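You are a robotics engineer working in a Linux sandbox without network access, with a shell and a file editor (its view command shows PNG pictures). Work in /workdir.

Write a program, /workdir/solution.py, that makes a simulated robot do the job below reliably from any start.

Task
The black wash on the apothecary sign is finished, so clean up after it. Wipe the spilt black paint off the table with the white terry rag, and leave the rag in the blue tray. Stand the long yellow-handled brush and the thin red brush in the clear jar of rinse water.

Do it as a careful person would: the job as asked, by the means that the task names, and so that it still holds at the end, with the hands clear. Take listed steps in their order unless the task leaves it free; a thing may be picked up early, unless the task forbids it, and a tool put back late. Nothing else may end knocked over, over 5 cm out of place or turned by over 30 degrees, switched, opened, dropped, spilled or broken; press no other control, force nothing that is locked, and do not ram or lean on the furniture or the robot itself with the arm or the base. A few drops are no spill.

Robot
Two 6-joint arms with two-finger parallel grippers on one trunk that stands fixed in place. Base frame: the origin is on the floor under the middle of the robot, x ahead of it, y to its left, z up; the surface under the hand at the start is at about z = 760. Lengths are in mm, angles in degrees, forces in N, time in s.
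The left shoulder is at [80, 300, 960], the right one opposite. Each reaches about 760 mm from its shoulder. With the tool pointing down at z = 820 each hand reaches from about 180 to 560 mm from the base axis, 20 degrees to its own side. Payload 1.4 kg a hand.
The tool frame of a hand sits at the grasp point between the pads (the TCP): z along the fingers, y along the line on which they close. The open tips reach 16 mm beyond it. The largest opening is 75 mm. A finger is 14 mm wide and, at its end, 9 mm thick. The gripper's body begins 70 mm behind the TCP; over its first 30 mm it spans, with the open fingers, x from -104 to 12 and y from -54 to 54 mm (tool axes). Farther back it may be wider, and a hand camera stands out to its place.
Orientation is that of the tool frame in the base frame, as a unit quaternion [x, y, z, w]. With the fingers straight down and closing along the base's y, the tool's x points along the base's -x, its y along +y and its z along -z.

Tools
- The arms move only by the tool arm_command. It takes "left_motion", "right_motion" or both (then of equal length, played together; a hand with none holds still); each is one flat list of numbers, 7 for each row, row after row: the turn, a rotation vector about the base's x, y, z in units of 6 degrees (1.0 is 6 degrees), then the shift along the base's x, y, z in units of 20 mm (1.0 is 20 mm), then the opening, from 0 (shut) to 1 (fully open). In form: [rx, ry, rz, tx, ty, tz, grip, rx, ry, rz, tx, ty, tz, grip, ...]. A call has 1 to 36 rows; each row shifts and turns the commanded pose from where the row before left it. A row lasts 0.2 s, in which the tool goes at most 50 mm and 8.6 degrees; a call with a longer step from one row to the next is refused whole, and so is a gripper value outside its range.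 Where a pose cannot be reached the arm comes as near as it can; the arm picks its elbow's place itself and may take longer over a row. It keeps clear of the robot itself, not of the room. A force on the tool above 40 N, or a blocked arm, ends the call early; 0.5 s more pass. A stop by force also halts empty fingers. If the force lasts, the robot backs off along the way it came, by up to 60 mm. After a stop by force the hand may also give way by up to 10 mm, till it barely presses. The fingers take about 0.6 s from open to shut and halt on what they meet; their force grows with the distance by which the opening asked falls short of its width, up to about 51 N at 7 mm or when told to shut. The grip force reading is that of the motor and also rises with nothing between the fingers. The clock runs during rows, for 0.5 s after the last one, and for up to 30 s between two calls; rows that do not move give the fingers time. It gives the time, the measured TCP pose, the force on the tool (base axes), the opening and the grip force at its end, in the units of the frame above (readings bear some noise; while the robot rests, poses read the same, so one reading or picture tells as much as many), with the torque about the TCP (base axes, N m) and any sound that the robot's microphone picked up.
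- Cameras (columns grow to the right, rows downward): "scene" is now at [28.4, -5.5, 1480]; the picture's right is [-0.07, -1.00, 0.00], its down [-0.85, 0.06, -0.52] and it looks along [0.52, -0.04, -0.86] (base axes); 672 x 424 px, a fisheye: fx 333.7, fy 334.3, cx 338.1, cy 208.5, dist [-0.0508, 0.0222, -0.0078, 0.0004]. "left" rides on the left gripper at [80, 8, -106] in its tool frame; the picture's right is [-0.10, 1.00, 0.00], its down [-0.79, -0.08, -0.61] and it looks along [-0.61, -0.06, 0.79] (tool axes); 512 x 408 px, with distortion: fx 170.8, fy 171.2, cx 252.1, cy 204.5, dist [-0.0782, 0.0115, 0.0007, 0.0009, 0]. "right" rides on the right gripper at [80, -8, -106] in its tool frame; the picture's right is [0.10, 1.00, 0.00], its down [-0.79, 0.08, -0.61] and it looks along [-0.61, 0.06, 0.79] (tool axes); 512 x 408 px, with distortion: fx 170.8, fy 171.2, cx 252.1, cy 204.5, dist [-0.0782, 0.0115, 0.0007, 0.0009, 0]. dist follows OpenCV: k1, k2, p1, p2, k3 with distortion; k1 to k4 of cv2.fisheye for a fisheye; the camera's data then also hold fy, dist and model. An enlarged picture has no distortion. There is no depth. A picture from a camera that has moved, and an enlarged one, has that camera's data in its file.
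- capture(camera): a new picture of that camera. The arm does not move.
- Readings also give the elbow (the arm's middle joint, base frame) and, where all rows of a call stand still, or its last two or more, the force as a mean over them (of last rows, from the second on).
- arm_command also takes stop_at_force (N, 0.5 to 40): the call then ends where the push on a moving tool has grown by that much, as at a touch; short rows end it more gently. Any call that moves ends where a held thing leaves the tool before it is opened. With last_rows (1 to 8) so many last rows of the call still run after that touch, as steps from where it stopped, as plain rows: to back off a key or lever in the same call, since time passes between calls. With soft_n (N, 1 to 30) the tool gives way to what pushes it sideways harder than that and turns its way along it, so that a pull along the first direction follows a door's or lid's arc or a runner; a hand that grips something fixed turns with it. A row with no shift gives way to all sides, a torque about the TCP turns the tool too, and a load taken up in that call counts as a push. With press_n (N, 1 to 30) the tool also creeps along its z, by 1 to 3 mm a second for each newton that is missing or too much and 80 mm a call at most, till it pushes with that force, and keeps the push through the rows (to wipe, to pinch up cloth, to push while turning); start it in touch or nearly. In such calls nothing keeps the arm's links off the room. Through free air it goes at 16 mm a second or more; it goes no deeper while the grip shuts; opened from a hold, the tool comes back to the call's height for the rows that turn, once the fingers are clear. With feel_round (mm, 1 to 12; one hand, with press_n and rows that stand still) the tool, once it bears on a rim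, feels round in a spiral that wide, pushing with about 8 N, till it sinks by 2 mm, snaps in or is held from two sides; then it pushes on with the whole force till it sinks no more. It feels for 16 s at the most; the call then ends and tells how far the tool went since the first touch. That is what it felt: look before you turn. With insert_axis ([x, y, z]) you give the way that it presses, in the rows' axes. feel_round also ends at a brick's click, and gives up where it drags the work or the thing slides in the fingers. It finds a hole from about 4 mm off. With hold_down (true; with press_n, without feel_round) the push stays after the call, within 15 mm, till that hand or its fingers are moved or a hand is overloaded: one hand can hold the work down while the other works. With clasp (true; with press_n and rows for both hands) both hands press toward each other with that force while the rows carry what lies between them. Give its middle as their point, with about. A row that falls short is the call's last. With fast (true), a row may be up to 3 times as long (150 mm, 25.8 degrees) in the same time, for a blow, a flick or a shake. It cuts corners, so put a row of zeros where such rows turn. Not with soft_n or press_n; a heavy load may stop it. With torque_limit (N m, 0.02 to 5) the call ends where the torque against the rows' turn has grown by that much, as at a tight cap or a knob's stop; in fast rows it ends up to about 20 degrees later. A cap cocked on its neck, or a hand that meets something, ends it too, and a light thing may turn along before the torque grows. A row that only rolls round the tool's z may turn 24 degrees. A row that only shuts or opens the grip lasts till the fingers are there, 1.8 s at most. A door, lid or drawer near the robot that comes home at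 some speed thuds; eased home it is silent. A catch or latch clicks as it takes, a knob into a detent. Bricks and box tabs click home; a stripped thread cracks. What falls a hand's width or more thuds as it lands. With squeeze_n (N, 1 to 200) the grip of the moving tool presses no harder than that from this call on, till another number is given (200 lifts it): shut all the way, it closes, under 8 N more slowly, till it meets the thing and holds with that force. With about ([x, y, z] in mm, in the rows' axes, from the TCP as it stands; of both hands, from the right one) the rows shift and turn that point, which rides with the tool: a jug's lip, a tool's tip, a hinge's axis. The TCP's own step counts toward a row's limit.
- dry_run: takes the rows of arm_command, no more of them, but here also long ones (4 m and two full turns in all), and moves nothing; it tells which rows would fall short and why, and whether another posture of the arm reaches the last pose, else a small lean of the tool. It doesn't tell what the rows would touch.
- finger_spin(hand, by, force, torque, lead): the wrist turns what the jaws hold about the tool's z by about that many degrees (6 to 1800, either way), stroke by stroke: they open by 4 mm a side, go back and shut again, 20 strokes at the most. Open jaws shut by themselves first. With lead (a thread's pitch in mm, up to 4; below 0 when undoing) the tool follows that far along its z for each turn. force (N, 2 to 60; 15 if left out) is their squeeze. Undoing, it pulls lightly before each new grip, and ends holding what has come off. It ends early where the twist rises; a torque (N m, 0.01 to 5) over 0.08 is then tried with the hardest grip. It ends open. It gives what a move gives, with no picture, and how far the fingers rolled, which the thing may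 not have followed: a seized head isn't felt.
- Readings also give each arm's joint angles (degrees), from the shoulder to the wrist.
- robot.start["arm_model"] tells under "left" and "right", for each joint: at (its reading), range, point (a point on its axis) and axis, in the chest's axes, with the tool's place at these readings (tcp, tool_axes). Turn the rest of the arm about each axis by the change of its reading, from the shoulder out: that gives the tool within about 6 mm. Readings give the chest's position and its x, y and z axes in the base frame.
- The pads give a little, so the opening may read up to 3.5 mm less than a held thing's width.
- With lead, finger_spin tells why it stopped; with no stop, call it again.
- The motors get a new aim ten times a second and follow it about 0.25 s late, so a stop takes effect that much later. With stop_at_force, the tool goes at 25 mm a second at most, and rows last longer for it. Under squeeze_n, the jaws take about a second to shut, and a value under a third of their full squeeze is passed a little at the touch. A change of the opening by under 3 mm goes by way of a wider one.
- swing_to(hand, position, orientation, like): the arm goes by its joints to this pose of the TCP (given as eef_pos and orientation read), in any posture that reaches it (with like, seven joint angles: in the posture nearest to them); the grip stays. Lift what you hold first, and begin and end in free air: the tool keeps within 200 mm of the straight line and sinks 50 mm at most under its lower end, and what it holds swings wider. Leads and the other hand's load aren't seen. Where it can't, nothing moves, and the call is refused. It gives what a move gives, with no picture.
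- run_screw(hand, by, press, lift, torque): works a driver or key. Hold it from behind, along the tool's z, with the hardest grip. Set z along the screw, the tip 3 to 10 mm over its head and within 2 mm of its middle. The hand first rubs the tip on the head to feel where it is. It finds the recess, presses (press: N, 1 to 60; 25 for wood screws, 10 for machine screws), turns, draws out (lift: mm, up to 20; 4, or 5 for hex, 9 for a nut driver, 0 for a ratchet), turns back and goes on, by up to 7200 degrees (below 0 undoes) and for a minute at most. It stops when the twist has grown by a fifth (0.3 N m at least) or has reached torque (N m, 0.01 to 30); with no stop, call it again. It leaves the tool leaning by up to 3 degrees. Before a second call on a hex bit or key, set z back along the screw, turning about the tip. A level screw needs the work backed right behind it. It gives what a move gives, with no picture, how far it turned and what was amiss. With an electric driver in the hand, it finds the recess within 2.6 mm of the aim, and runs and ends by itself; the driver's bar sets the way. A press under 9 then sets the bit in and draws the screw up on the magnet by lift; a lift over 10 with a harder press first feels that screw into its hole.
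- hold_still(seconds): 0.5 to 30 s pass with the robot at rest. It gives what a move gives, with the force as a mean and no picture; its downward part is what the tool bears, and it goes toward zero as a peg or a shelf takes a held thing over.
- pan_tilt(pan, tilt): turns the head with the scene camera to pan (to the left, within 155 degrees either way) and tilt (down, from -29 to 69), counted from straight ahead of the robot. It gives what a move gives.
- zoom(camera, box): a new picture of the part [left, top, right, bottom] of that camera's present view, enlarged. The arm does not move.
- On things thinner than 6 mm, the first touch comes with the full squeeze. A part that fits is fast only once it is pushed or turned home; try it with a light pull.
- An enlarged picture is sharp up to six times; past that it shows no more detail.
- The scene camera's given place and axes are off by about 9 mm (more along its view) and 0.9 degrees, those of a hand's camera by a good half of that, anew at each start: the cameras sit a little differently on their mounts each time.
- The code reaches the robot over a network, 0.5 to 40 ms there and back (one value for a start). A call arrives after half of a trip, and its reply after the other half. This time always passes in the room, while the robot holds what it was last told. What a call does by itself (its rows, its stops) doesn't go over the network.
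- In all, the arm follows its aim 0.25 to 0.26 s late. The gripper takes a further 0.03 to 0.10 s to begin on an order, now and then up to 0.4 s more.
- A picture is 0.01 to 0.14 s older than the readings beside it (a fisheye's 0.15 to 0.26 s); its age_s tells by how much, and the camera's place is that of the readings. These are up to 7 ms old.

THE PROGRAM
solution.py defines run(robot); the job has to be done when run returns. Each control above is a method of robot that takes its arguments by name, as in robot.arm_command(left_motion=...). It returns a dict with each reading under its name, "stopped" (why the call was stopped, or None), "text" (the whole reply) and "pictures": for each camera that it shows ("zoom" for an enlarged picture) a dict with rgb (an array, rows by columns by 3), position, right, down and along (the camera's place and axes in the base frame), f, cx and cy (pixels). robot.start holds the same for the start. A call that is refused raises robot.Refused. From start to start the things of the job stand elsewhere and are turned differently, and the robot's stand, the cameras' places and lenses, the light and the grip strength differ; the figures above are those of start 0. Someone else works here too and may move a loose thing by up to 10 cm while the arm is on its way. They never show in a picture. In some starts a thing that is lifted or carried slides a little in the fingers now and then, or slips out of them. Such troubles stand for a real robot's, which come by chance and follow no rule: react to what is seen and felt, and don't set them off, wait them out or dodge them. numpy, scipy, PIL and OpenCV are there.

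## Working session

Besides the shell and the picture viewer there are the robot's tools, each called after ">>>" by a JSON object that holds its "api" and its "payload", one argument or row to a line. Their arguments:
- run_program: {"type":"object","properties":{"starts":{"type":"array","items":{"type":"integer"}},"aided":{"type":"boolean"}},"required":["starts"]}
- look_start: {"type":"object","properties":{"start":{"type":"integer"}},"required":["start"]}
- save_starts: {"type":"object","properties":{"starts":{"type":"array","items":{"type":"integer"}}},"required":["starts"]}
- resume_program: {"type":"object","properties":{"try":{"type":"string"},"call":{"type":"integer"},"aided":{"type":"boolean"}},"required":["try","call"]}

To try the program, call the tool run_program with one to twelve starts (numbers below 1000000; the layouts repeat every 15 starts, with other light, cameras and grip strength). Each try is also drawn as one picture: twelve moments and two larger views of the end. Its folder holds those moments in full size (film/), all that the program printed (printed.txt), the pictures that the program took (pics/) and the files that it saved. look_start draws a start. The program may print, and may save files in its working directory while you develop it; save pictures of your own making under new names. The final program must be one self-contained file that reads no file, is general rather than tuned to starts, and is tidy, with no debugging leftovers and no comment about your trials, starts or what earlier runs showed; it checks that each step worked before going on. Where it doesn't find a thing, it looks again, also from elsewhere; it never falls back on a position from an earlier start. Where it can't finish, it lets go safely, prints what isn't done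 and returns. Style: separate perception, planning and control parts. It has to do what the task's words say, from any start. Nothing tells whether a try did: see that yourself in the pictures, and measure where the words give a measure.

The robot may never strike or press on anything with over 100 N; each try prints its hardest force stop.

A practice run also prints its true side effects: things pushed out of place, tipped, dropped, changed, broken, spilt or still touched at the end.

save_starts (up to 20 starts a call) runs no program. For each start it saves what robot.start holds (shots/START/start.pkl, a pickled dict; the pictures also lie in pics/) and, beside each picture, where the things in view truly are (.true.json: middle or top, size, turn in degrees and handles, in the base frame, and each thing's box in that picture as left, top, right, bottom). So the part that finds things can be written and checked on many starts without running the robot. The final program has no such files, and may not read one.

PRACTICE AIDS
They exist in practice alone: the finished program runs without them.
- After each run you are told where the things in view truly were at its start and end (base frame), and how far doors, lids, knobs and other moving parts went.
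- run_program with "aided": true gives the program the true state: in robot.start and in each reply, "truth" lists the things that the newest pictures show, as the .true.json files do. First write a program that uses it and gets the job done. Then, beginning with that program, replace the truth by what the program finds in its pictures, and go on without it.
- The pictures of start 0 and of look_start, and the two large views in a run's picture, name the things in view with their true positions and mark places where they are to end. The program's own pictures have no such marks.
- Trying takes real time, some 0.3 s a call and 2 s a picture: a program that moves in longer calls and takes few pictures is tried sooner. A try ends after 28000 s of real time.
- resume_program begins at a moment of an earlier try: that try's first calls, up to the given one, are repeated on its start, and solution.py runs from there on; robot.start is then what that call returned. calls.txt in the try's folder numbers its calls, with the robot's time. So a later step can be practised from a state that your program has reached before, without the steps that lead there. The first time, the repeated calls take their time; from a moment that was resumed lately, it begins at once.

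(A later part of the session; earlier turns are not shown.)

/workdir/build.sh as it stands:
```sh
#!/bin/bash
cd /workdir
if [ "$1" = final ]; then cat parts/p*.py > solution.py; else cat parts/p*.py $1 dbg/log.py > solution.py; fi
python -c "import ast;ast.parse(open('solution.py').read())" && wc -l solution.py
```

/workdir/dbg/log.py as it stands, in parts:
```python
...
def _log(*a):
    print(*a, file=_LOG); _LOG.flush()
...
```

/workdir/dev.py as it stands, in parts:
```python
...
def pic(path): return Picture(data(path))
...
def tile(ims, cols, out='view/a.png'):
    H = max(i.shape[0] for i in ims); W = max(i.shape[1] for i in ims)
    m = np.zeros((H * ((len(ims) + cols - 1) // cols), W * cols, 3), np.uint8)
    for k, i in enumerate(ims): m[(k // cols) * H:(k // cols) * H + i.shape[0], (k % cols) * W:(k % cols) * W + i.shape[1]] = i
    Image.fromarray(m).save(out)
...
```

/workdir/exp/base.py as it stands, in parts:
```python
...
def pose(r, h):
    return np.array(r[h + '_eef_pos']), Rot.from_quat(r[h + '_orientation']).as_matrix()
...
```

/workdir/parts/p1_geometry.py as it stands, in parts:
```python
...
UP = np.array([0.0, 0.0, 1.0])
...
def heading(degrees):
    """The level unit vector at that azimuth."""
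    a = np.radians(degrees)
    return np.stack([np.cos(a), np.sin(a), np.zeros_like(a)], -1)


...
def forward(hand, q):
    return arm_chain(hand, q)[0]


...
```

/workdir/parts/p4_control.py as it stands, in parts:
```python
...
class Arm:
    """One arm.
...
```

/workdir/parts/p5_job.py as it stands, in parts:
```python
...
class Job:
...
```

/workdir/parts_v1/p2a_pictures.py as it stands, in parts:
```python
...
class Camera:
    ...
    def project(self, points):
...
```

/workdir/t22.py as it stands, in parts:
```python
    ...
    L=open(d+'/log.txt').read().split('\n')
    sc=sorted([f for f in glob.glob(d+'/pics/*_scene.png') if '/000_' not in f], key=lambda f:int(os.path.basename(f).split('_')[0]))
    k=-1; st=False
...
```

View /workdir/runs/017_start15/film.png

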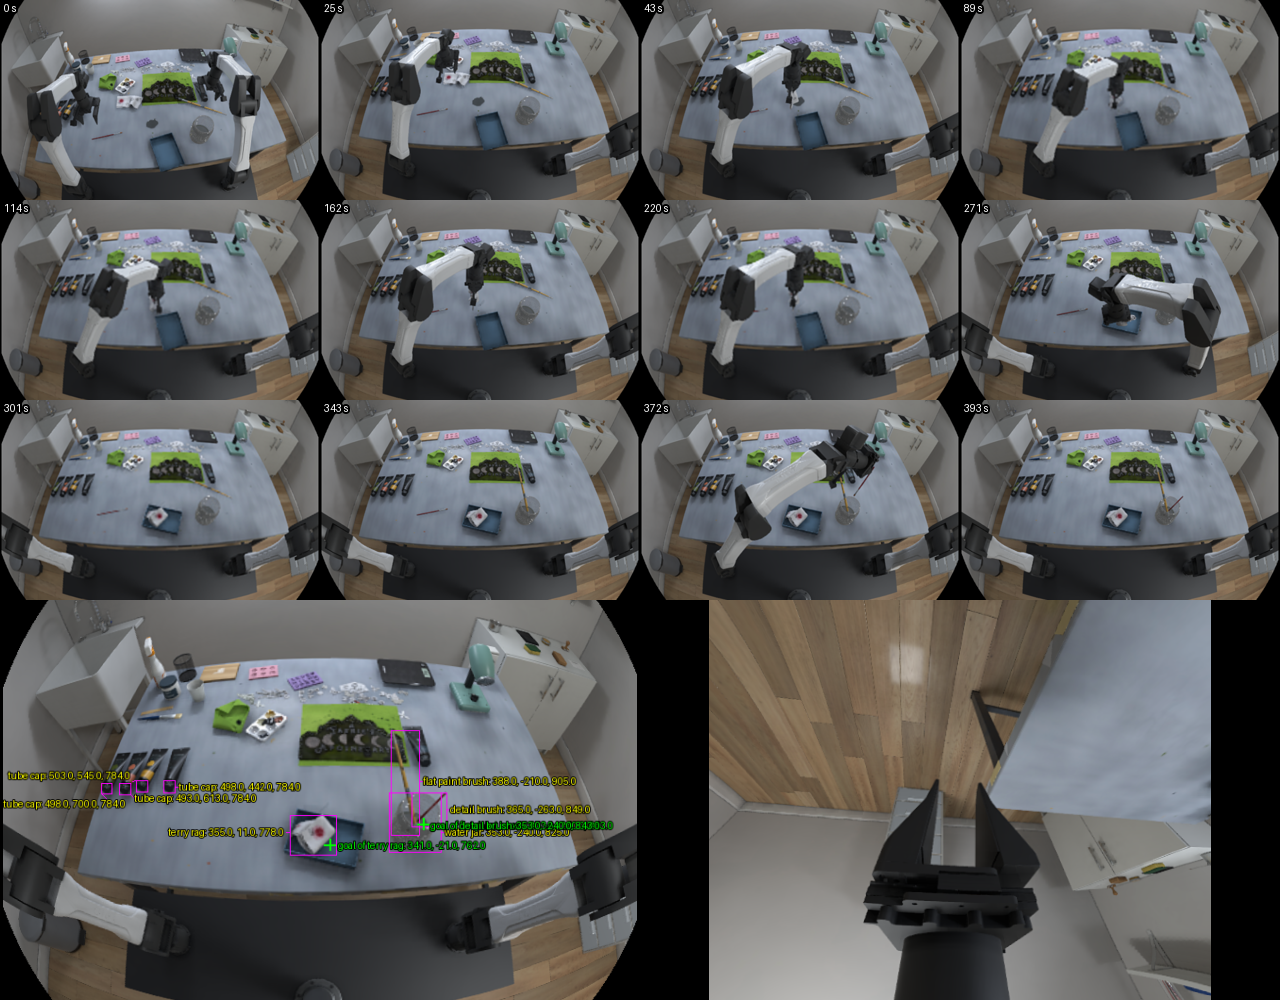

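```bash
cd /workdir && ls runs/017_start15/pics | head -80 | tr '\n' ' '; sed -n 58,200p runs/017_start15/log.txt | cut -c1-200
```

```text
000_left.json 000_left.png 000_right.json 000_right.png 000_scene.json 000_scene.png 006_scene.json 006_scene.png 007_zoom.json 007_zoom.png 008_zoom.json 008_zoom.png 009_zoom.json 009_zoom.png 013_scene.json 013_scene.png 014_zoom.json 014_zoom.png 015_zoom.json 015_zoom.png 016_zoom.json 016_zoom.png 019_scene.json 019_scene.png 033_scene.json 033_scene.png 060_zoom.json 060_zoom.png 062_scene.json 062_scene.png 085_zoom.json 085_zoom.png 087_scene.json 087_scene.png 109_zoom.json 109_zoom.png 111_scene.json 111_scene.png 124_scene.json 124_scene.png 125_zoom.json 125_zoom.png 126_zoom.json 126_zoom.png 127_zoom.json 127_zoom.png 129_scene.json 129_scene.png 141_scene.json 141_scene.png 143_scene.json 143_scene.png 144_zoom.json 144_zoom.png 145_zoom.json 145_zoom.png 147_scene.json 147_scene.png 148_zoom.json 148_zoom.png 149_zoom.json 149_zoom.png 150_zoom.json 150_zoom.png 152_scene.json 152_scene.png 165_scene.json 165_scene.png 166_zoom.json 166_zoom.png 167_zoom.json 167_zoom.png 168_zoom.json 168_zoom.png 170_scene.json 170_scene.png 171_right.json 171_right.png 183_zoom.json 183_zoom.png     plan_wipe -> [Move(left cost 0.18 p [457.5  15.  785.4] q [-35.9  53.7  70.3  43.    9.3 -34.8]), array(29, 3)]
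    plan_route -> array(3, 6)
     truth terry rag {'centre': [434.0, 30.0, 849.0], 'corners': [[482.0, 23.0, 876.0], [474.0, 56.0, 839.0], [383.0, 41.0, 804.0], [382.0, 33.0, 807.0]], 'top_z': 900.0}
  #26 t=43 left travel at [435.2  15.  888.3] tipz 872.9 lag [-0.2  0.  -4. ] [-0.1  0.4 -0.6] w 7.4 F [3.8, -2.8, -0.1]
  #27 capture {'camera': 'scene'}
    has_moved -> False
    has_moved -> False
     truth terry rag {'centre': [455.0, 30.0, 791.0], 'corners': [[506.0, 22.0, 817.0], [490.0, 53.0, 779.0], [398.0, 47.0, 762.0], [455.0, -11.0, 762.0]], 'top_z': 835.0}
  #28 t=45 left glide at [457.6  11.4 823. ] tipz 807.7 lag [ 0.1 -3.6  7.6] [-0.7 -0.7 -0.5] w 7.4 F [-0.1, -0.2, 2.2]
     truth terry rag {'centre': [455.0, 32.0, 785.0], 'corners': [[505.0, 22.0, 808.0], [420.0, 64.0, 774.0], [398.0, 47.0, 763.0], [455.0, -11.0, 762.0]], 'top_z': 827.0}
     truth terry rag {'centre': [456.0, 33.0, 782.0], 'corners': [[506.0, 22.0, 804.0], [421.0, 65.0, 773.0], [398.0, 47.0, 764.0], [455.0, -11.0, 762.0]], 'top_z': 822.0}
     truth terry rag {'centre': [456.0, 33.0, 779.0], 'corners': [[506.0, 22.0, 797.0], [422.0, 66.0, 772.0], [398.0, 47.0, 764.0], [456.0, -11.0, 762.0]], 'top_z': 815.0}
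     truth terry rag {'centre': [456.0, 33.0, 775.0], 'corners': [[506.0, 20.0, 790.0], [501.0, 58.0, 768.0], [398.0, 47.0, 763.0], [456.0, -11.0, 762.0]], 'top_z': 808.0}
     truth terry rag {'centre': [457.0, 33.0, 775.0], 'corners': [[507.0, 20.0, 789.0], [501.0, 58.0, 768.0], [398.0, 47.0, 763.0], [456.0, -11.0, 762.0]], 'top_z': 806.0}
     truth terry rag {'centre': [457.0, 33.0, 773.0], 'corners': [[506.0, 19.0, 787.0], [501.0, 58.0, 768.0], [398.0, 47.0, 763.0], [456.0, -11.0, 762.0]], 'top_z': 803.0}
     truth terry rag {'centre': [457.0, 33.0, 773.0], 'corners': [[506.0, 19.0, 787.0], [501.0, 58.0, 768.0], [398.0, 47.0, 763.0], [456.0, -11.0, 762.0]], 'top_z': 802.0}
  #36 t=51 left lower at [458.9  13.  788.7] tipz 773.4 lag [ 4.4 -9.4 29.3] [-1.9 -1.9 -0.6] w 7.4 F [-1.1, -1.1, 10.6]
     truth terry rag {'centre': [479.0, 47.0, 774.0], 'corners': [[528.0, 35.0, 790.0], [523.0, 74.0, 768.0], [421.0, 61.0, 763.0], [479.0, 4.0, 762.0]], 'top_z': 802.0}
     truth terry rag {'centre': [464.0, 30.0, 773.0], 'corners': [[514.0, 16.0, 787.0], [506.0, 57.0, 768.0], [407.0, 48.0, 763.0], [463.0, -12.0, 762.0]], 'top_z': 802.0}
     truth terry rag {'centre': [453.0, 58.0, 774.0], 'corners': [[501.0, 46.0, 791.0], [496.0, 85.0, 768.0], [396.0, 73.0, 763.0], [454.0, 14.0, 762.0]], 'top_z': 801.0}
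     truth terry rag {'centre': [454.0, 40.0, 773.0], 'corners': [[504.0, 27.0, 786.0], [497.0, 67.0, 768.0], [396.0, 56.0, 763.0], [454.0, -3.0, 762.0]], 'top_z': 803.0}
     truth terry rag {'centre': [462.0, 18.0, 773.0], 'corners': [[512.0, 5.0, 786.0], [504.0, 45.0, 768.0], [403.0, 34.0, 763.0], [461.0, -25.0, 762.0]], 'top_z': 803.0}
     truth terry rag {'centre': [487.0, 6.0, 773.0], 'corners': [[537.0, -8.0, 785.0], [531.0, 31.0, 768.0], [429.0, 21.0, 763.0], [486.0, -38.0, 762.0]], 'top_z': 803.0}
     truth terry rag {'centre': [483.0, 7.0, 774.0], 'corners': [[531.0, -4.0, 792.0], [527.0, 33.0, 768.0], [425.0, 20.0, 763.0], [484.0, -37.0, 763.0]], 'top_z': 802.0}
  #43 t=100 left glide at [481.6  -9.7 791.9] tipz 777.1 lag [ 27.1 -32.1  32.5] [-6.4 -7.1 -0.5] w 7.3 F [3.9, -5.3, 7.3]
     truth terry rag {'centre': [436.0, 37.0, 843.0], 'corners': [[484.0, 27.0, 871.0], [474.0, 64.0, 837.0], [400.0, 59.0, 839.0], [383.0, 42.0, 791.0]], 'top_z': 895.0}
  #44 t=103 left glide at [435.9  19.5 882.9] tipz 867.4 lag [ 0.5  4.5 -9.4] [0.3 0.9 0.2] w 7.3 F [0.3, 1.1, -2.6]
== look_at_spill left
== step_aside left [[461.9  15.  760. ]] 55
    plan_wait -> [-21.   35.8  65.3  59.    9.3 -36. ]
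    plan_route -> array(2, 6)
     truth terry rag {'centre': [503.0, 139.0, 896.0], 'corners': [[546.0, 138.0, 917.0], [534.0, 176.0, 891.0], [464.0, 151.0, 886.0], [464.0, 126.0, 918.0]], 'top_z': 945.0}
  #45 t=105 left travel at [504.7 131.8 936.7] tipz 921.8 lag [ 0.5  1.  -9.4] [ 0.5  1.1 -0.6] w 7.3 F [1.5, -0.7, -1.6]
  #46 zoom {'camera': 'scene', 'box': [285, 167, 379, 262]}
    find_residue -> Patch([447.4  -0.2 760. ] az -44 n 466)
== wipe
    plan_wipe -> [Move(left cost 0.27 p [443.1  -1.  785.4] q [-38.5  54.   69.5  45.8  11.9 -47.3]), array(26, 3)]
    plan_route -> array(2, 6)
     truth terry rag {'centre': [425.0, 13.0, 856.0], 'corners': [[473.0, 12.0, 885.0], [459.0, 47.0, 851.0], [375.0, 14.0, 809.0], [387.0, 2.0, 880.0]], 'top_z': 907.0}
  #47 t=108 left travel at [424.2  -3.9 895.3] tipz 879.9 lag [2.8 0.9 3. ] [-0.9 -0.4 -0.3] w 7.3 F [-3.9, 3.5, -1.7]
  #48 capture {'camera': 'scene'}
     truth terry rag {'centre': [425.0, 13.0, 856.0], 'corners': [[473.0, 12.0, 885.0], [459.0, 47.0, 851.0], [386.0, 29.0, 850.0], [374.0, 11.0, 803.0]], 'top_z': 907.0}
    has_moved -> False
    has_moved -> False
     truth terry rag {'centre': [444.0, 18.0, 791.0], 'corners': [[494.0, 11.0, 812.0], [480.0, 48.0, 781.0], [393.0, 37.0, 765.0], [407.0, -2.0, 807.0]], 'top_z': 833.0}
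  #49 t=109 left glide at [445.8  -3.6 821.6] tipz 806.3 lag [ 2.7 -2.6  6.2] [-0.9 -0.8 -0.1] w 7.3 F [-1.2, 0.4, 1.6]
     truth terry rag {'centre': [444.0, 20.0, 787.0], 'corners': [[493.0, 12.0, 806.0], [481.0, 48.0, 775.0], [396.0, 43.0, 768.0], [406.0, 0.0, 802.0]], 'top_z': 828.0}
     truth terry rag {'centre': [443.0, 22.0, 782.0], 'corners': [[491.0, 12.0, 798.0], [482.0, 49.0, 770.0], [399.0, 47.0, 770.0], [405.0, 3.0, 794.0]], 'top_z': 820.0}
     truth terry rag {'centre': [444.0, 21.0, 779.0], 'corners': [[492.0, 11.0, 793.0], [481.0, 50.0, 770.0], [396.0, 44.0, 765.0], [406.0, 2.0, 788.0]], 'top_z': 815.0}
     truth terry rag {'centre': [443.0, 22.0, 776.0], 'corners': [[491.0, 11.0, 786.0], [480.0, 53.0, 773.0], [396.0, 44.0, 766.0], [406.0, -1.0, 782.0]], 'top_z': 807.0}
     truth terry rag {'centre': [443.0, 22.0, 775.0], 'corners': [[492.0, 11.0, 785.0], [480.0, 52.0, 773.0], [396.0, 44.0, 766.0], [407.0, -2.0, 781.0]], 'top_z': 806.0}
     truth terry rag {'centre': [443.0, 22.0, 774.0], 'corners': [[492.0, 11.0, 783.0], [480.0, 52.0, 768.0], [396.0, 43.0, 767.0], [407.0, -3.0, 778.0]], 'top_z': 803.0}
     truth terry rag {'centre': [443.0, 22.0, 774.0], 'corners': [[492.0, 11.0, 782.0], [480.0, 52.0, 769.0], [396.0, 43.0, 767.0], [408.0, -3.0, 778.0]], 'top_z': 803.0}
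  #57 t=115 left lower at [444.3  -2.2 789.1] tipz 773.7 lag [ 6.7 -5.9 29.7] [-2.  -1.8 -0.3] w 7.3 F [-3.5, 1.3, 9.7]
     truth terry rag {'centre': [460.0, 11.0, 774.0], 'corners': [[509.0, -1.0, 778.0], [496.0, 42.0, 771.0], [413.0, 37.0, 767.0], [427.0, -16.0, 785.0]], 'top_z': 804.0}
     truth terry rag {'centre': [467.0, 13.0, 774.0], 'corners': [[516.0, 1.0, 781.0], [504.0, 44.0, 771.0], [422.0, 40.0, 767.0], [434.0, -15.0, 780.0]], 'top_z': 801.0}
     truth terry rag {'centre': [469.0, 16.0, 774.0], 'corners': [[517.0, 6.0, 785.0], [506.0, 47.0, 769.0], [423.0, 41.0, 767.0], [436.0, -12.0, 780.0]], 'top_z': 801.0}
     truth terry rag {'centre': [459.0, 31.0, 774.0], 'corners': [[507.0, 21.0, 784.0], [495.0, 61.0, 768.0], [412.0, 55.0, 767.0], [423.0, 7.0, 778.0]], 'top_z': 803.0}
     truth terry rag {'centre': [445.0, 32.0, 774.0], 'corners': [[494.0, 22.0, 782.0], [481.0, 64.0, 770.0], [398.0, 57.0, 767.0], [412.0, 5.0, 782.0]], 'top_z': 802.0}
  #62 t=153 left glide at [444.9   6.2 788.4] tipz 773.2 lag [ 7.3  2.5 29. ] [ 0.2 -3.  -0.2] w 7.1 F [-5.5, 5.1, 9.3]
     truth terry rag {'centre': [423.0, 15.0, 842.0], 'corners': [[471.0, 15.0, 870.0], [455.0, 51.0, 837.0], [383.0, 32.0, 837.0], [372.0, 4.0, 788.0]], 'top_z': 892.0}
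  #63 t=156 left glide at [421.3  -0.8 881.6] tipz 866.2 lag [ -0.1   4.  -10.7] [ 0.5  0.7 -0.2] w 7.1 F [2.1, 0.0, -3.5]
== look_at_spill left
== step_aside left [[461.9  15.  760. ]] 55
    plan_wait -> [-14.   37.   63.3  62.1  12.1 -48.8]
    plan_route -> array(3, 6)
     truth terry rag {'centre': [518.0, 194.0, 898.0], 'corners': [[559.0, 208.0, 919.0], [534.0, 238.0, 894.0], [478.0, 190.0, 888.0], [487.0, 166.0, 921.0]], 'top_z': 947.0}
  #64 t=159 left travel at [520.9 188.2 938.8] tipz 923.8 lag [-2.2  1.  -6.2] [ 0.5  1.  -1. ] w 7.1 F [-0.7, -0.8, 0.0]
  #65 zoom {'camera': 'scene', 'box': [285, 167, 379, 262]}
    find_residue -> Patch([449.1  -2.1 760. ] az -40 n 426)
== wipe
    plan_wipe -> [Move(left cost 0.31 p [444.7  -2.1 785.4] q [-38.4  53.8  69.9  43.6   9.9 -37.3]), array(29, 3)]
    plan_route -> array(3, 6)
     truth terry rag {'centre': [426.0, 19.0, 856.0], 'corners': [[474.0, 11.0, 885.0], [463.0, 48.0, 851.0], [375.0, 26.0, 803.0], [387.0, 12.0, 881.0]], 'top_z': 907.0}
  #66 t=162 left travel at [424.2   1.5 895.8] tipz 880.5 lag [1.5 3.6 3.5] [-0.5 -0.8  0.7] w 7.0 F [-4.6, 4.7, -2.1]
  #67 capture {'camera': 'scene'}
    has_moved -> False
    has_moved -> False
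     truth terry rag {'centre': [446.0, 21.0, 790.0], 'corners': [[488.0, 40.0, 774.0], [399.0, 49.0, 765.0], [406.0, 5.0, 805.0], [494.0, 5.0, 810.0]], 'top_z': 831.0}
  #68 t=164 left glide at [445.7  -3.4 820. ] tipz 804.7 lag [ 1.  -1.3  4.6] [-0.3 -0.8  0.4] w 7.0 F [-1.1, -1.2, 1.5]
     truth terry rag {'centre': [446.0, 22.0, 786.0], 'corners': [[488.0, 43.0, 774.0], [400.0, 51.0, 770.0], [406.0, 6.0, 799.0], [493.0, 5.0, 803.0]], 'top_z': 825.0}
     truth terry rag {'centre': [446.0, 22.0, 782.0], 'corners': [[489.0, 45.0, 772.0], [400.0, 52.0, 769.0], [406.0, 8.0, 792.0], [493.0, 5.0, 797.0]], 'top_z': 818.0}
     truth terry rag {'centre': [447.0, 22.0, 779.0], 'corners': [[488.0, 46.0, 772.0], [400.0, 51.0, 769.0], [407.0, 7.0, 787.0], [493.0, 4.0, 792.0]], 'top_z': 813.0}
     truth terry rag {'centre': [447.0, 22.0, 776.0], 'corners': [[488.0, 46.0, 774.0], [400.0, 51.0, 769.0], [407.0, 4.0, 782.0], [494.0, 3.0, 787.0]], 'top_z': 808.0}
     truth terry rag {'centre': [447.0, 22.0, 775.0], 'corners': [[488.0, 45.0, 768.0], [401.0, 51.0, 770.0], [408.0, 3.0, 780.0], [494.0, 3.0, 785.0]], 'top_z': 806.0}
     truth terry rag {'centre': [447.0, 21.0, 774.0], 'corners': [[488.0, 45.0, 769.0], [401.0, 51.0, 770.0], [408.0, 2.0, 779.0], [494.0, 3.0, 783.0]], 'top_z': 804.0}
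     truth terry rag {'centre': [447.0, 21.0, 774.0], 'corners': [[488.0, 46.0, 769.0], [401.0, 51.0, 770.0], [408.0, 1.0, 778.0], [494.0, 2.0, 782.0]], 'top_z': 803.0}
  #75 t=169 left lower at [446.7  -4.4 790.3] tipz 775.0 lag [ 6.7 -5.1 23.9] [-1.9 -2.   0.2] w 7.1 F [0.8, 0.0, 7.5]
     truth terry rag {'centre': [464.0, 2.0, 774.0], 'corners': [[505.0, 26.0, 771.0], [418.0, 35.0, 765.0], [425.0, -18.0, 780.0], [511.0, -18.0, 780.0]], 'top_z': 804.0}
     truth terry rag {'centre': [472.0, 24.0, 774.0], 'corners': [[513.0, 49.0, 771.0], [427.0, 57.0, 765.0], [433.0, 5.0, 780.0], [519.0, 5.0, 780.0]], 'top_z': 804.0}
     truth terry rag {'centre': [472.0, -13.0, 774.0], 'corners': [[513.0, 12.0, 771.0], [427.0, 20.0, 765.0], [435.0, -36.0, 781.0], [519.0, -32.0, 784.0]], 'top_z': 801.0}
     truth terry rag {'centre': [466.0, 14.0, 774.0], 'corners': [[507.0, 38.0, 770.0], [420.0, 45.0, 765.0], [427.0, -6.0, 779.0], [513.0, -5.0, 783.0]], 'top_z': 803.0}
     truth terry rag {'centre': [460.0, 41.0, 774.0], 'corners': [[501.0, 66.0, 770.0], [414.0, 72.0, 765.0], [421.0, 21.0, 777.0], [507.0, 22.0, 783.0]], 'top_z': 802.0}
     truth terry rag {'centre': [436.0, 48.0, 774.0], 'corners': [[476.0, 73.0, 770.0], [390.0, 79.0, 765.0], [397.0, 28.0, 778.0], [482.0, 30.0, 783.0]], 'top_z': 803.0}
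     truth terry rag {'centre': [441.0, 41.0, 774.0], 'corners': [[482.0, 66.0, 772.0], [396.0, 74.0, 765.0], [403.0, 21.0, 779.0], [489.0, 21.0, 779.0]], 'top_z': 803.0}
  #82 t=217 left glide at [439.7  11.9 788.2] tipz 772.7 lag [-0.3 11.2 21.8] [1.  0.1 0.1] w 7.1 F [-6.5, 6.3, 7.1]
     truth terry rag {'centre': [425.0, 19.0, 844.0], 'corners': [[473.0, 10.0, 871.0], [463.0, 48.0, 839.0], [371.0, 28.0, 791.0], [381.0, 13.0, 849.0]], 'top_z': 895.0}
  #83 t=220 left glide at [423.5   1.9 883.4] tipz 868.0 lag [ 0.8  4.  -8.9] [0.3 0.6 0. ] w 7.0 F [-2.3, 3.1, -2.4]
== look_at_spill left
== step_aside left [[461.9  15.  760. ]] 55
    plan_wait -> [-21.   35.9  64.9  59.4  10.  -38.6]
    plan_route -> array(2, 6)
     truth terry rag {'centre': [504.0, 139.0, 895.0], 'corners': [[547.0, 141.0, 916.0], [531.0, 178.0, 891.0], [457.0, 132.0, 844.0], [464.0, 121.0, 897.0]], 'top_z': 944.0}
  #84 t=222 left travel at [504.9 131.6 936.2] tipz 921.3 lag [ -0.5   0.5 -10.6] [ 0.7  1.  -0.5] w 7.0 F [0.7, -0.1, -1.7]
  #85 zoom {'camera': 'scene', 'box': [285, 167, 379, 262]}
    find_residue -> None
== stow_rag
    plan_stow -> Move(left cost 1.39 p [294.8 -48.2 807.6] q [-56.2  38.5  92.3  36.4  -2.7  11.8])
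    plan_route -> array(3, 6)
     truth terry rag {'centre': [307.0, -24.0, 873.0], 'corners': [[348.0, -48.0, 864.0], [290.0, 30.0, 823.0], [286.0, 14.0, 881.0], [318.0, -71.0, 899.0]], 'top_z': 924.0}
  #86 t=227 left travel at [298.8 -46.7 913.4] tipz 897.9 lag [4.  1.5 5.8] [-0.6 -0.5  0.9] w 7.1 F [0.0, -0.3, 1.5]
  #87 capture {'camera': 'scene'}
    has_moved -> False
    has_moved -> False
     truth terry rag {'centre': [310.0, -22.0, 821.0], 'corners': [[346.0, -48.0, 809.0], [311.0, 31.0, 797.0], [287.0, 11.0, 847.0], [317.0, -70.0, 844.0]], 'top_z': 870.0}
  #88 t=229 left glide at [297.8 -46.7 858.4] tipz 842.9 lag [3.  1.5 5.8] [-0.6 -0.5  0.9] w 7.1 F [1.0, 0.2, 1.2]
     truth terry rag {'centre': [310.0, -21.0, 813.0], 'corners': [[343.0, -48.0, 797.0], [317.0, 30.0, 798.0], [287.0, 12.0, 837.0], [315.0, -69.0, 834.0]], 'top_z': 861.0}
     truth terry rag {'centre': [311.0, -23.0, 810.0], 'corners': [[346.0, -50.0, 796.0], [314.0, 31.0, 793.0], [283.0, 8.0, 832.0], [315.0, -72.0, 829.0]], 'top_z': 856.0}
     truth terry rag {'centre': [311.0, -22.0, 805.0], 'corners': [[345.0, -49.0, 789.0], [319.0, 30.0, 797.0], [283.0, 9.0, 826.0], [314.0, -71.0, 823.0]], 'top_z': 850.0}
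     truth terry rag {'centre': [310.0, -22.0, 799.0], 'corners': [[344.0, -51.0, 781.0], [320.0, 28.0, 791.0], [281.0, 9.0, 818.0], [312.0, -71.0, 814.0]], 'top_z': 841.0}
     truth terry rag {'centre': [311.0, -23.0, 796.0], 'corners': [[348.0, -52.0, 779.0], [321.0, 27.0, 792.0], [281.0, 6.0, 813.0], [314.0, -73.0, 810.0]], 'top_z': 836.0}
     truth terry rag {'centre': [312.0, -23.0, 791.0], 'corners': [[347.0, -52.0, 771.0], [322.0, 25.0, 794.0], [280.0, 6.0, 805.0], [313.0, -73.0, 802.0]], 'top_z': 828.0}
     truth terry rag {'centre': [312.0, -24.0, 787.0], 'corners': [[350.0, -53.0, 771.0], [324.0, 22.0, 797.0], [280.0, 6.0, 798.0], [312.0, -73.0, 796.0]], 'top_z': 821.0}
  #95 t=234 left lower at [294.7 -49.6 809.4] tipz 793.8 lag [ 2.3 -2.1  5.8] [-0.8 -0.1  0.7] w 7.1 F [0.5, -0.9, 1.0]
     truth terry rag {'centre': [320.0, -21.0, 782.0], 'corners': [[363.0, -53.0, 777.0], [330.0, 27.0, 797.0], [276.0, -2.0, 796.0], [314.0, -75.0, 777.0]], 'top_z': 810.0}
  #96 t=235 left let_go at [294.7 -48.7 807.3] tipz 791.7 lag [ 2.3 -1.2  3.7] [-0.8  0.   0.2] w 48.4 F [-1.1, 0.8, 1.6]
     truth terry rag {'centre': [318.0, -20.0, 782.0], 'corners': [[360.0, -53.0, 779.0], [327.0, 31.0, 794.0], [270.0, -2.0, 792.0], [312.0, -74.0, 774.0]], 'top_z': 812.0}
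     truth sorting tray {'centre': [278.0, -60.0, 772.0], 'yaw': -166.0, 'tilt': 0, 'foot_top_z': [760.0, 785.0]}
  #97 t=238 left glide at [294.8 -45.8 899.9] tipz 884.2 lag [ 0.   2.4 -7.7] [ 0.9  0.7 -0.2] w 48.4 F [0.0, -0.6, -2.0]
== survey
    plan_route -> array(2, 6)
  #98 t=244 left travel at [ 88.4 606.6 945.3] tipz 929.5 lag [ 1.7  1.3 -3.2] [-0.1 -0.3 -0.5] w 48.4 F [-0.1, -2.1, -2.1]
  #99 capture {'camera': 'scene'}
  #100 zoom {'camera': 'scene', 'box': [102, 92, 366, 356]}
  #101 zoom {'camera': 'scene', 'box': [310, 92, 573, 356]}
== locate_jar [., .]
    jar_guesses -> [[ 369. -222.  760.]]
  #102 zoom {'camera': 'scene', 'box': [382, 181, 489, 287]}
    fit_jar -> [ 366. -224.  760.]
== look_into_jar . [yellow brush, red brush]
    find_tray -> [[294.3 -46.1 760. ], [1.  0.3 0. ]]
    find_rag_at_tray -> Patch([330.5 -11.1 760. ] az -84 n 2477)
    find_lying_brush yellow brush -> Stick(tip [ 628.5 -131.4  767. ] dir [46.7 88.4  0. ] az 62 scale 0.98 match 1.00)
```

```bash
cd /workdir && cat > t27.py <<'EOF'
from dev import *
import re, ast
for d in sorted(glob.glob('runs/01[2-9]_*')+glob.glob('runs/0[2-9]*')):
    if '016_' in d or not os.path.exists(d+'/log.txt'): continue
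    rag=tray=seen=None; st=False; rs=None; rag0=None
    for l in open(d+'/log.txt'):
        m=re.match(r'\s+truth (terry rag|sorting tray) (.*)',l)
        if m:
            t=ast.literal_eval(m.group(2))
            if m.group(1)=='terry rag':
                rag=np.array(t['centre']); rag0=rag if rag0 is None else rag0
            else: tray=np.array(t['centre']); yaw=t['yaw']
        m=re.search(r'find_tray -> \[\[([^\]]*)\]',l)
        if m: seen=np.array(m.group(1).split(),float)
        m=re.search(r'find_rag -> Patch\(\[([^\]]*)\]',l)
        if m and rs is None: rs=np.array(m.group(1).split(),float)
        m=re.search(r'plan_stow -> Move\((\w+) .* p \[([^\]]*)\] q \[([^\]]*)\]',l)
        if m: st=True; hand=m.group(1); q=np.array(m.group(3).split(),float); plan=np.array(m.group(2).split(),float)
        m=re.search(r'lower at \[([^\]]*)\]',l)
        if m and st: p=np.array(m.group(1).split(),float); held=rag.copy()
        if st and l.startswith('== survey'):
            A=np.array([heading(float(yaw)),heading(yaw+90.)]); R=forward(hand,q).R
            print(d[5:].ljust(12),hand[0],'cam err',(seen-tray)[:2].round(),'at rag',(rs-rag0)[:2].round(),'plan',(plan-seen)[:2].round(),'rag-hand',(held-p)[:2].round(),'tool',((held-p)@R).round(),'release',(rag-held)[:2].round(),'final',(rag-tray)[:2].round(),'in tray',(A@(rag-tray)).round()); break
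EOF
python t27.py; grep -nE '^==|^!!|plan_(pinch|wipe|stow|brush|stand|lay)|find_resid|rag_at_tray' runs/017_start38/log.txt | cut -c1-190 | head -70
```

```text
012_start12  l cam err [ 9. -0.] at rag [8. 6.] plan [-6.  1.] rag-hand [6. 1.] tool [10.  2. 33.] release [ 0. -4.] final [ 9. -4.] in tray [4. 9.]
012_start3   l cam err [-9. -8.] at rag [-12.  -1.] plan [0. 0.] rag-hand [7. 3.] tool [-7. -2. 24.] release [-4.  7.] final [-6.  1.] in tray [4. 4.]
012_start7   l cam err [ 6. -1.] at rag [1. 3.] plan [-0.  3.] rag-hand [ 5. 10.] tool [17.  7. 21.] release [-15.  -1.] final [-3.  8.] in tray [ 3. -8.]
013_start0   l cam err [9. 6.] at rag [6. 9.] plan [-0.  1.] rag-hand [18. 18.] tool [15. 23. 24.] release [3. 3.] final [30. 27.] in tray [-36. -19.]
013_start1   l cam err [-10.  -1.] at rag [-13.  -0.] plan [0. 0.] rag-hand [7. 3.] tool [-5.  2. 27.] release [ 3. -2.] final [0. 1.] in tray [ 1. -0.]
013_start2   l cam err [4. 6.] at rag [5. 8.] plan [-2. -0.] rag-hand [-9. -8.] tool [-10.   5.  21.] release [2. 3.] final [-6.  2.] in tray [2. 6.]
013_start4   l cam err [ 4. -9.] at rag [-2. -7.] plan [0. 1.] rag-hand [ -3. -14.] tool [-11.   3.  21.] release [-4.  7.] final [ -3. -15.] in tray [  4. -15.]
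013_start5   l cam err [ 6. -0.] at rag [8. 5.] plan [0. 2.] rag-hand [-6. 13.] tool [17. -8. 18.] release [-1. -1.] final [ 0. 13.] in tray [-2. 13.]
013_start6   l cam err [ -1. -12.] at rag [9. 3.] plan [-2.  4.] rag-hand [3. 9.] tool [17.  7. 31.] release [10. -4.] final [10. -5.] in tray [ 5. 10.]
014_start1   l cam err [-11.  -1.] at rag [-13.  -0.] plan [0. 0.] rag-hand [6. 2.] tool [-3.  0. 26.] release [ 1. -4.] final [-3. -3.] in tray [-2.  4.]
014_start11  l cam err [-2.  3.] at rag [-10.   5.] plan [-9. -2.] rag-hand [10. 17.] tool [  6. -14.  27.] release [1. 7.] final [-1. 23.] in tray [23.  2.]
014_start13  l cam err [-3.  6.] at rag [-8. 11.] plan [-6.  2.] rag-hand [9. 2.] tool [13.  4. 42.] release [ 4. -5.] final [3. 4.] in tray [ 4. -3.]
014_start14  l cam err [ -5. -10.] at rag [-2. -9.] plan [-0.  0.] rag-hand [5. 8.] tool [ 5.  9. 24.] release [-5. -5.] final [-6. -7.] in tray [-9.  1.]
014_start8   l cam err [17. -0.] at rag [23.  7.] plan [-0. -1.] rag-hand [13. 23.] tool [25. 11. 10.] release [2. 6.] final [31. 27.] in tray [29. 30.]
014_start9   l cam err [ 6. -5.] at rag [9. 7.] plan [-5.  7.] rag-hand [ 1. -1.] tool [19.  0. 35.] release [ 3. -2.] final [ 6. -2.] in tray [-3. -6.]
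015_start15  l cam err [-1.  0.] at rag [10. 18.] plan [24. 15.] rag-hand [20. 16.] tool [13. 23. 19.] release [11.  7.] final [53. 39.] in tray [-59. -28.]
015_start16  l cam err [-4.  8.] at rag [ 4. 10.] plan [-19.   3.] rag-hand [-9.  7.] tool [ 9.  8. 22.] release [ 4. 11.] final [-28.  28.] in tray [34. 21.]
015_start17  l cam err [2. 6.] at rag [ 5. 10.] plan [-0. -0.] rag-hand [  9. -18.] tool [ -4. -19.  28.] release [-1.  2.] final [ 10. -10.] in tray [-10. -10.]
015_start19  l cam err [ -6. -10.] at rag [-3. -9.] plan [ 0. -0.] rag-hand [-11. -16.] tool [-18.  -3.  21.] release [-3.  5.] final [-20. -22.] in tray [ -9. -28.]
015_start20  l cam err [ 7. 13.] at rag [ 7. 14.] plan [20.  7.] rag-hand [ 3. 10.] tool [15.  3. 18.] release [-12.  -1.] final [17. 29.] in tray [12. 32.]
015_start21  l cam err [-1. -6.] at rag [-11.  -7.] plan [-11.  16.] rag-hand [11. -4.] tool [ 1.  8. 34.] release [ 4. -8.] final [ 5. -2.] in tray [2. 5.]
015_start22  l cam err [  9. -15.] at rag [  9. -16.] plan [-0.  4.] rag-hand [ 4. 10.] tool [17.  5. 18.] release [2. 2.] final [14. -1.] in tray [-14.   1.]
015_start23  l cam err [8. 4.] at rag [18.  8.] plan [-0. -1.] rag-hand [-3. 14.] tool [16. -5. 18.] release [-4. -3.] final [ 1. 13.] in tray [-0. 13.]
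017_start15  l cam err [17. 12.] at rag [10. 18.] plan [ 0. -0.] rag-hand [17. 26.] tool [22. 26. 18.] release [6. 4.] final [40. 40.] in tray [-48. -29.]
017_start17  l cam err [2. 7.] at rag [ 4. 10.] plan [4. 1.] rag-hand [ -6. -28.] tool [ 16. -25.  24.] release [ 5. -4.] final [  5. -25.] in tray [-25.  -5.]
017_start22  l cam err [  9. -15.] at rag [  9. -16.] plan [ 0. -0.] rag-hand [-2. 12.] tool [19. -1. 16.] release [-5.  5.] final [3. 0.] in tray [-3. -0.]
017_start27  l cam err [12. -6.] at rag [13. -1.] plan [-3.  1.] rag-hand [-3. 19.] tool [27. 18. 35.] release [ 2. 10.] final [ 9. 22.] in tray [-22.   9.]
017_start35  l cam err [ 0. -7.] at rag [ 8. -4.] plan [-1. -4.] rag-hand [-4. 10.] tool [14. -6. 17.] release [-4.  1.] final [-9. -1.] in tray [-9. -3.]
017_start38  l cam err [-10.  15.] at rag [-19.  21.] plan [-1. -8.] rag-hand [11. -7.] tool [-4. 12. 26.] release [ 5. -1.] final [ 5. -2.] in tray [ 5. -2.]
6:== work
7:== recover
13:== locate_jar [., .]
17:== look_into_jar . [yellow brush, red brush]
18:== survey
26:== locate_jar [., .]
30:== look_into_jar . [yellow brush, red brush]
33:    find_rag_at_tray -> None
37:== wipe
38:== take_rag
39:    plan_pinch -> Move(left cost 0.28 p [629.5 101.2 779.6] q [-20.7  70.1  43.4  35.8   9.4 -15.4])
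40:    plan_pinch -> Move(right cost 4.07 p [603.5  84.9 777.5] q [36.5 80.9 27.6 27.9 -6.4  6.7])
57:    plan_wipe -> [Move(left cost 0.89 p [477.5 -30.5 784.1] q [-40.5  54.2  71.9  29.4  13.8 -27.5]), array(28, 3)]
85:== look_at_spill left
86:== step_aside left [[484.9 -31.8 760. ]] 55
93:    find_residue -> None
94:== stow_rag
95:    plan_stow -> Move(left cost 1.27 p [323.5 -36.  808. ] q [-54.7  46.6  78.2  52.1  -2.6  39.7])
118:== survey
124:== locate_jar [., .]
128:== look_into_jar . [yellow brush, red brush]
130:    find_rag_at_tray -> Patch([324.9 -31.3 760. ] az -74 n 3382)
133:== put_in_jar yellow brush
134:    plan_brush yellow brush Stick(tip [ 649.5 -178.1  767. ] dir [47.1 88.2  0. ] az 62 scale 0.98 match 0.96) -> [Move(right cost 0.32 p [ 556.7 -351.7  775.7] q [-14.6  56.8  70.6  49.
135:== take_brush yellow brush Move(right cost 0.32 p [ 556.7 -351.7  775.7] q [-14.6  56.8  70.6  49.7  11.7 103.8])
149:== stand_brush right
150:== hold_over_jar right
151:    plan_stand yellow brush Stick(tip [190.7  -0.   49.4] dir [97.8 -0.  20.8] az -0 scale 0.98 match 0.96) -> Move(right cost 0.31 p [ 482.9 -246.4  960.8] q [-10.3   8.4 126.  -12.1  5
155:== look_at_hold right
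158:    plan_stand yellow brush Stick(tip [191.4  14.3  49.2] dir [98.6  3.7 16.2] az 2 scale 1.0 match 0.99) -> Move(right cost 0.49 p [ 482.5 -257.8  961.3] q [-12.6   8.8 128.1 -17.3  58.
167:== look_at_hold right
182:== survey
188:== locate_jar [., .]
192:== look_into_jar . [yellow brush, red brush]
195:    find_rag_at_tray -> Patch([324.9 -31.4 760. ] az -74 n 3388)
198:== put_in_jar red brush
199:    plan_brush red brush Stick(tip [394.2 293.2 763. ] dir [-73.9  67.4  -0. ] az 138 scale 0.98 match 0.99) -> [Move(left cost 0.00 p [501.2 195.5 776. ] q [-15.8  60.9  59.5  59.6   0.
200:== take_brush red brush Move(left cost 0.00 p [501.2 195.5 776. ] q [-15.8  60.9  59.5  59.6   0.   26.6])
214:== stand_brush left
215:== hold_over_jar left
216:    plan_stand red brush Stick(tip [145.  -0.  13.] dir [100.   0.   0.] az 0 scale 0.98 match 0.99) -> Move(left cost 2.63 p [ 477.4 -235.   929.9] q [-42.6  58.9  67.4 -28.8 -41.7  -0.
220:== look_at_hold left
223:    plan_stand red brush Stick(tip [145.8   0.2  -0.3] dir [99.8 -1.2 -5.8] az -1 scale 1.0 match 0.96) -> Move(left cost 3.07 p [ 476.  -240.   930.1] q [-43.   60.2  68.7 -35.7 -41.2  
234:== look_at_hold left
250:== survey
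256:== locate_jar [., .]
260:== look_into_jar . [yellow brush, red brush]
264:    find_rag_at_tray -> Patch([324.9 -31.3 760. ] az -74 n 3393)
267:== put_in_jar red brush
268:    plan_brush red brush Stick(tip [ 476.  -247.5  763. ] dir [-77.   63.8  -0. ] az 140 scale 1.04 match 0.94) -> [NO_MOVE, None]
269:== take_brush red brush NO_MOVE
270:!! setback in take_brush no hand can get there
271:!! setback in put_in_jar no hand can get there
272:== recover
276:== locate_jar [., .]
280:== look_into_jar . [yellow brush, red brush]
283:== survey
287:== locate_jar [., .]
291:== look_into_jar . [yellow brush, red brush]
295:    find_rag_at_tray -> Patch([324.9 -31.3 760. ] az -74 n 3381)
298:== put_in_jar red brush
299:    plan_brush red brush Stick(tip [ 476.  -247.5  763. ] dir [-77.   63.8  -0. ] az 140 scale 1.04 match 0.94) -> [NO_MOVE, None]
300:== take_brush red brush NO_MOVE
301:!! setback in take_brush no hand can get there
302:!! setback in put_in_jar no hand can get there
303:== recover
307:== locate_jar [., .]
311:== look_into_jar . [yellow brush, red brush]
314:== survey
318:== locate_jar [., .]
```

```bash
cd /workdir && cat > t28.py <<'EOF'
from dev import *
import re, ast
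ims=[]
for d in sorted(sum((glob.glob(a) for a in sys.argv[1:]),[])):
    scenes=sorted(glob.glob(d+'/pics/*_scene.png'), key=lambda f:int(os.path.basename(f).split('_')[0]))[1:]
    k=-1; st=False
    for l in open(d+'/log.txt'):
        m=re.search(r'find_tray -> \[\[([^\]]*)\]',l)
        if m: seen=np.array(m.group(1).split(),float)
        if 'plan_stow' in l: st=True
        if "capture {'camera': 'scene'}" in l:
            k+=1
            if st: break
    P=pic(scenes[k]); u,v=P.project(seen+60*UP).astype(int)
    im=cv2.resize(np.pad(P.rgb,((80,80),(80,80),(0,0)))[v+10:v+150,u+10:u+150],None,fx=1.8,fy=1.8,interpolation=cv2.INTER_CUBIC)
    cv2.putText(im,d[5:],(3,12),0,0.4,(255,0,255),1); ims.append(im)
tile(ims,6)
EOF
python t28.py 'runs/017*' 'runs/014*' 'runs/013*'
```

```text
(no output)
```

View /workdir/view/a.png

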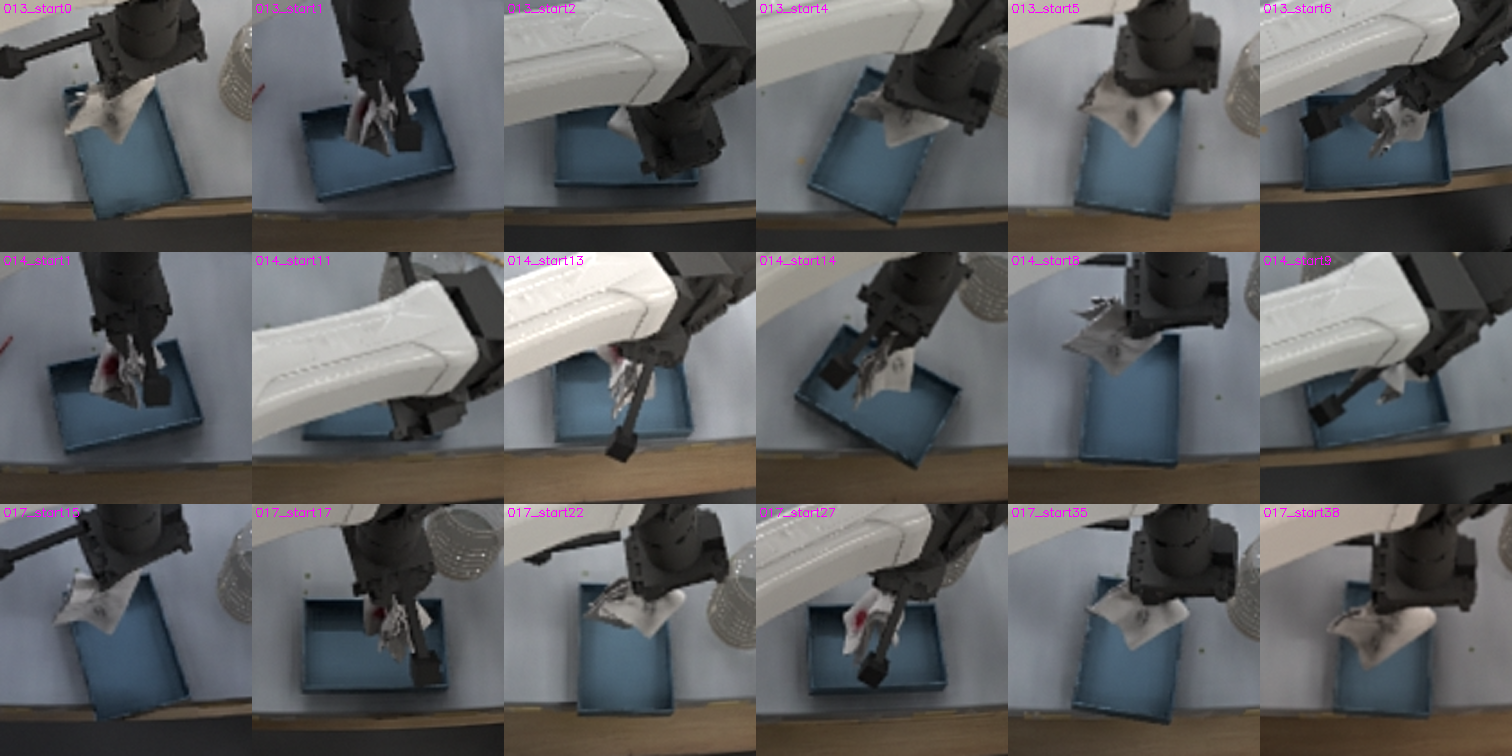

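```bash
cd /workdir && cat dbg/offstow.py; cat > dbg/handlook.py <<'EOF'

_init = Job.__init__
def _i(self, robot):
    _init(self, robot); self.steps = self.steps[:2]
Job.__init__ = _i
_approach = Job.approach
def _a(self, move, opening=None):
    arm = _approach(self, move, opening)
    self.robot.capture(camera=arm.hand)
    _log('HANDLOOK', arm.hand, arm.held, list(arm.pose.p), list(Rotation.from_matrix(arm.pose.R).as_quat()), arm.width)
    return arm
Job.approach = _a
_glide = Arm.glide
def _g(self, *corners, mm=15.0):
    if len(corners) < 8: return _glide(self, *corners, mm=mm)
    mid = corners[-1].p
    for c in corners:
        _glide(self, c, mm=mm)
        _log('STROKE', (c.p - mid)[:2], 'got', (self.pose.p - mid), 'F', self.robot.reply[self.hand + '_force'])
Arm.glide = _g
Job.is_stowed = lambda self: self.stowings > 0
EOF
./build.sh dbg/handlook.py
```

```text
# practice: set the rag down off-centre the first time, to try the second pinch
_ps, _n_stow = plan_stow, [0]
def plan_stow(table, hand, middle):
    m = _ps(table, hand, middle); _n_stow[0] += 1
    if _n_stow[0] > 1: return m
    rs = np.random.default_rng(int(table.tray.middle[0] * 10))
    s = rs.choice([-1, 1]) * rs.uniform(0, 45) * table.tray.axis + rs.choice([-1, 1]) * rs.uniform(30, 55) * np.cross(UP, table.tray.axis)
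    if not np.isfinite(pose_cost(table, hand, Pose((m.pose.p + s + 20 * UP)[None], m.pose.R[None]), 40.0, touching=True)[0]): s = -s
    return m._replace(hover=shifted(m.hover, s), pose=shifted(m.pose, s + 8 * UP))
BRUSHES_ALL, BRUSHES = BRUSHES, BRUSHES
_init = Job.__init__
def _i(self, robot):
    _init(self, robot); self.steps = self.steps[:2]
Job.__init__ = _i
1757 solution.py
```

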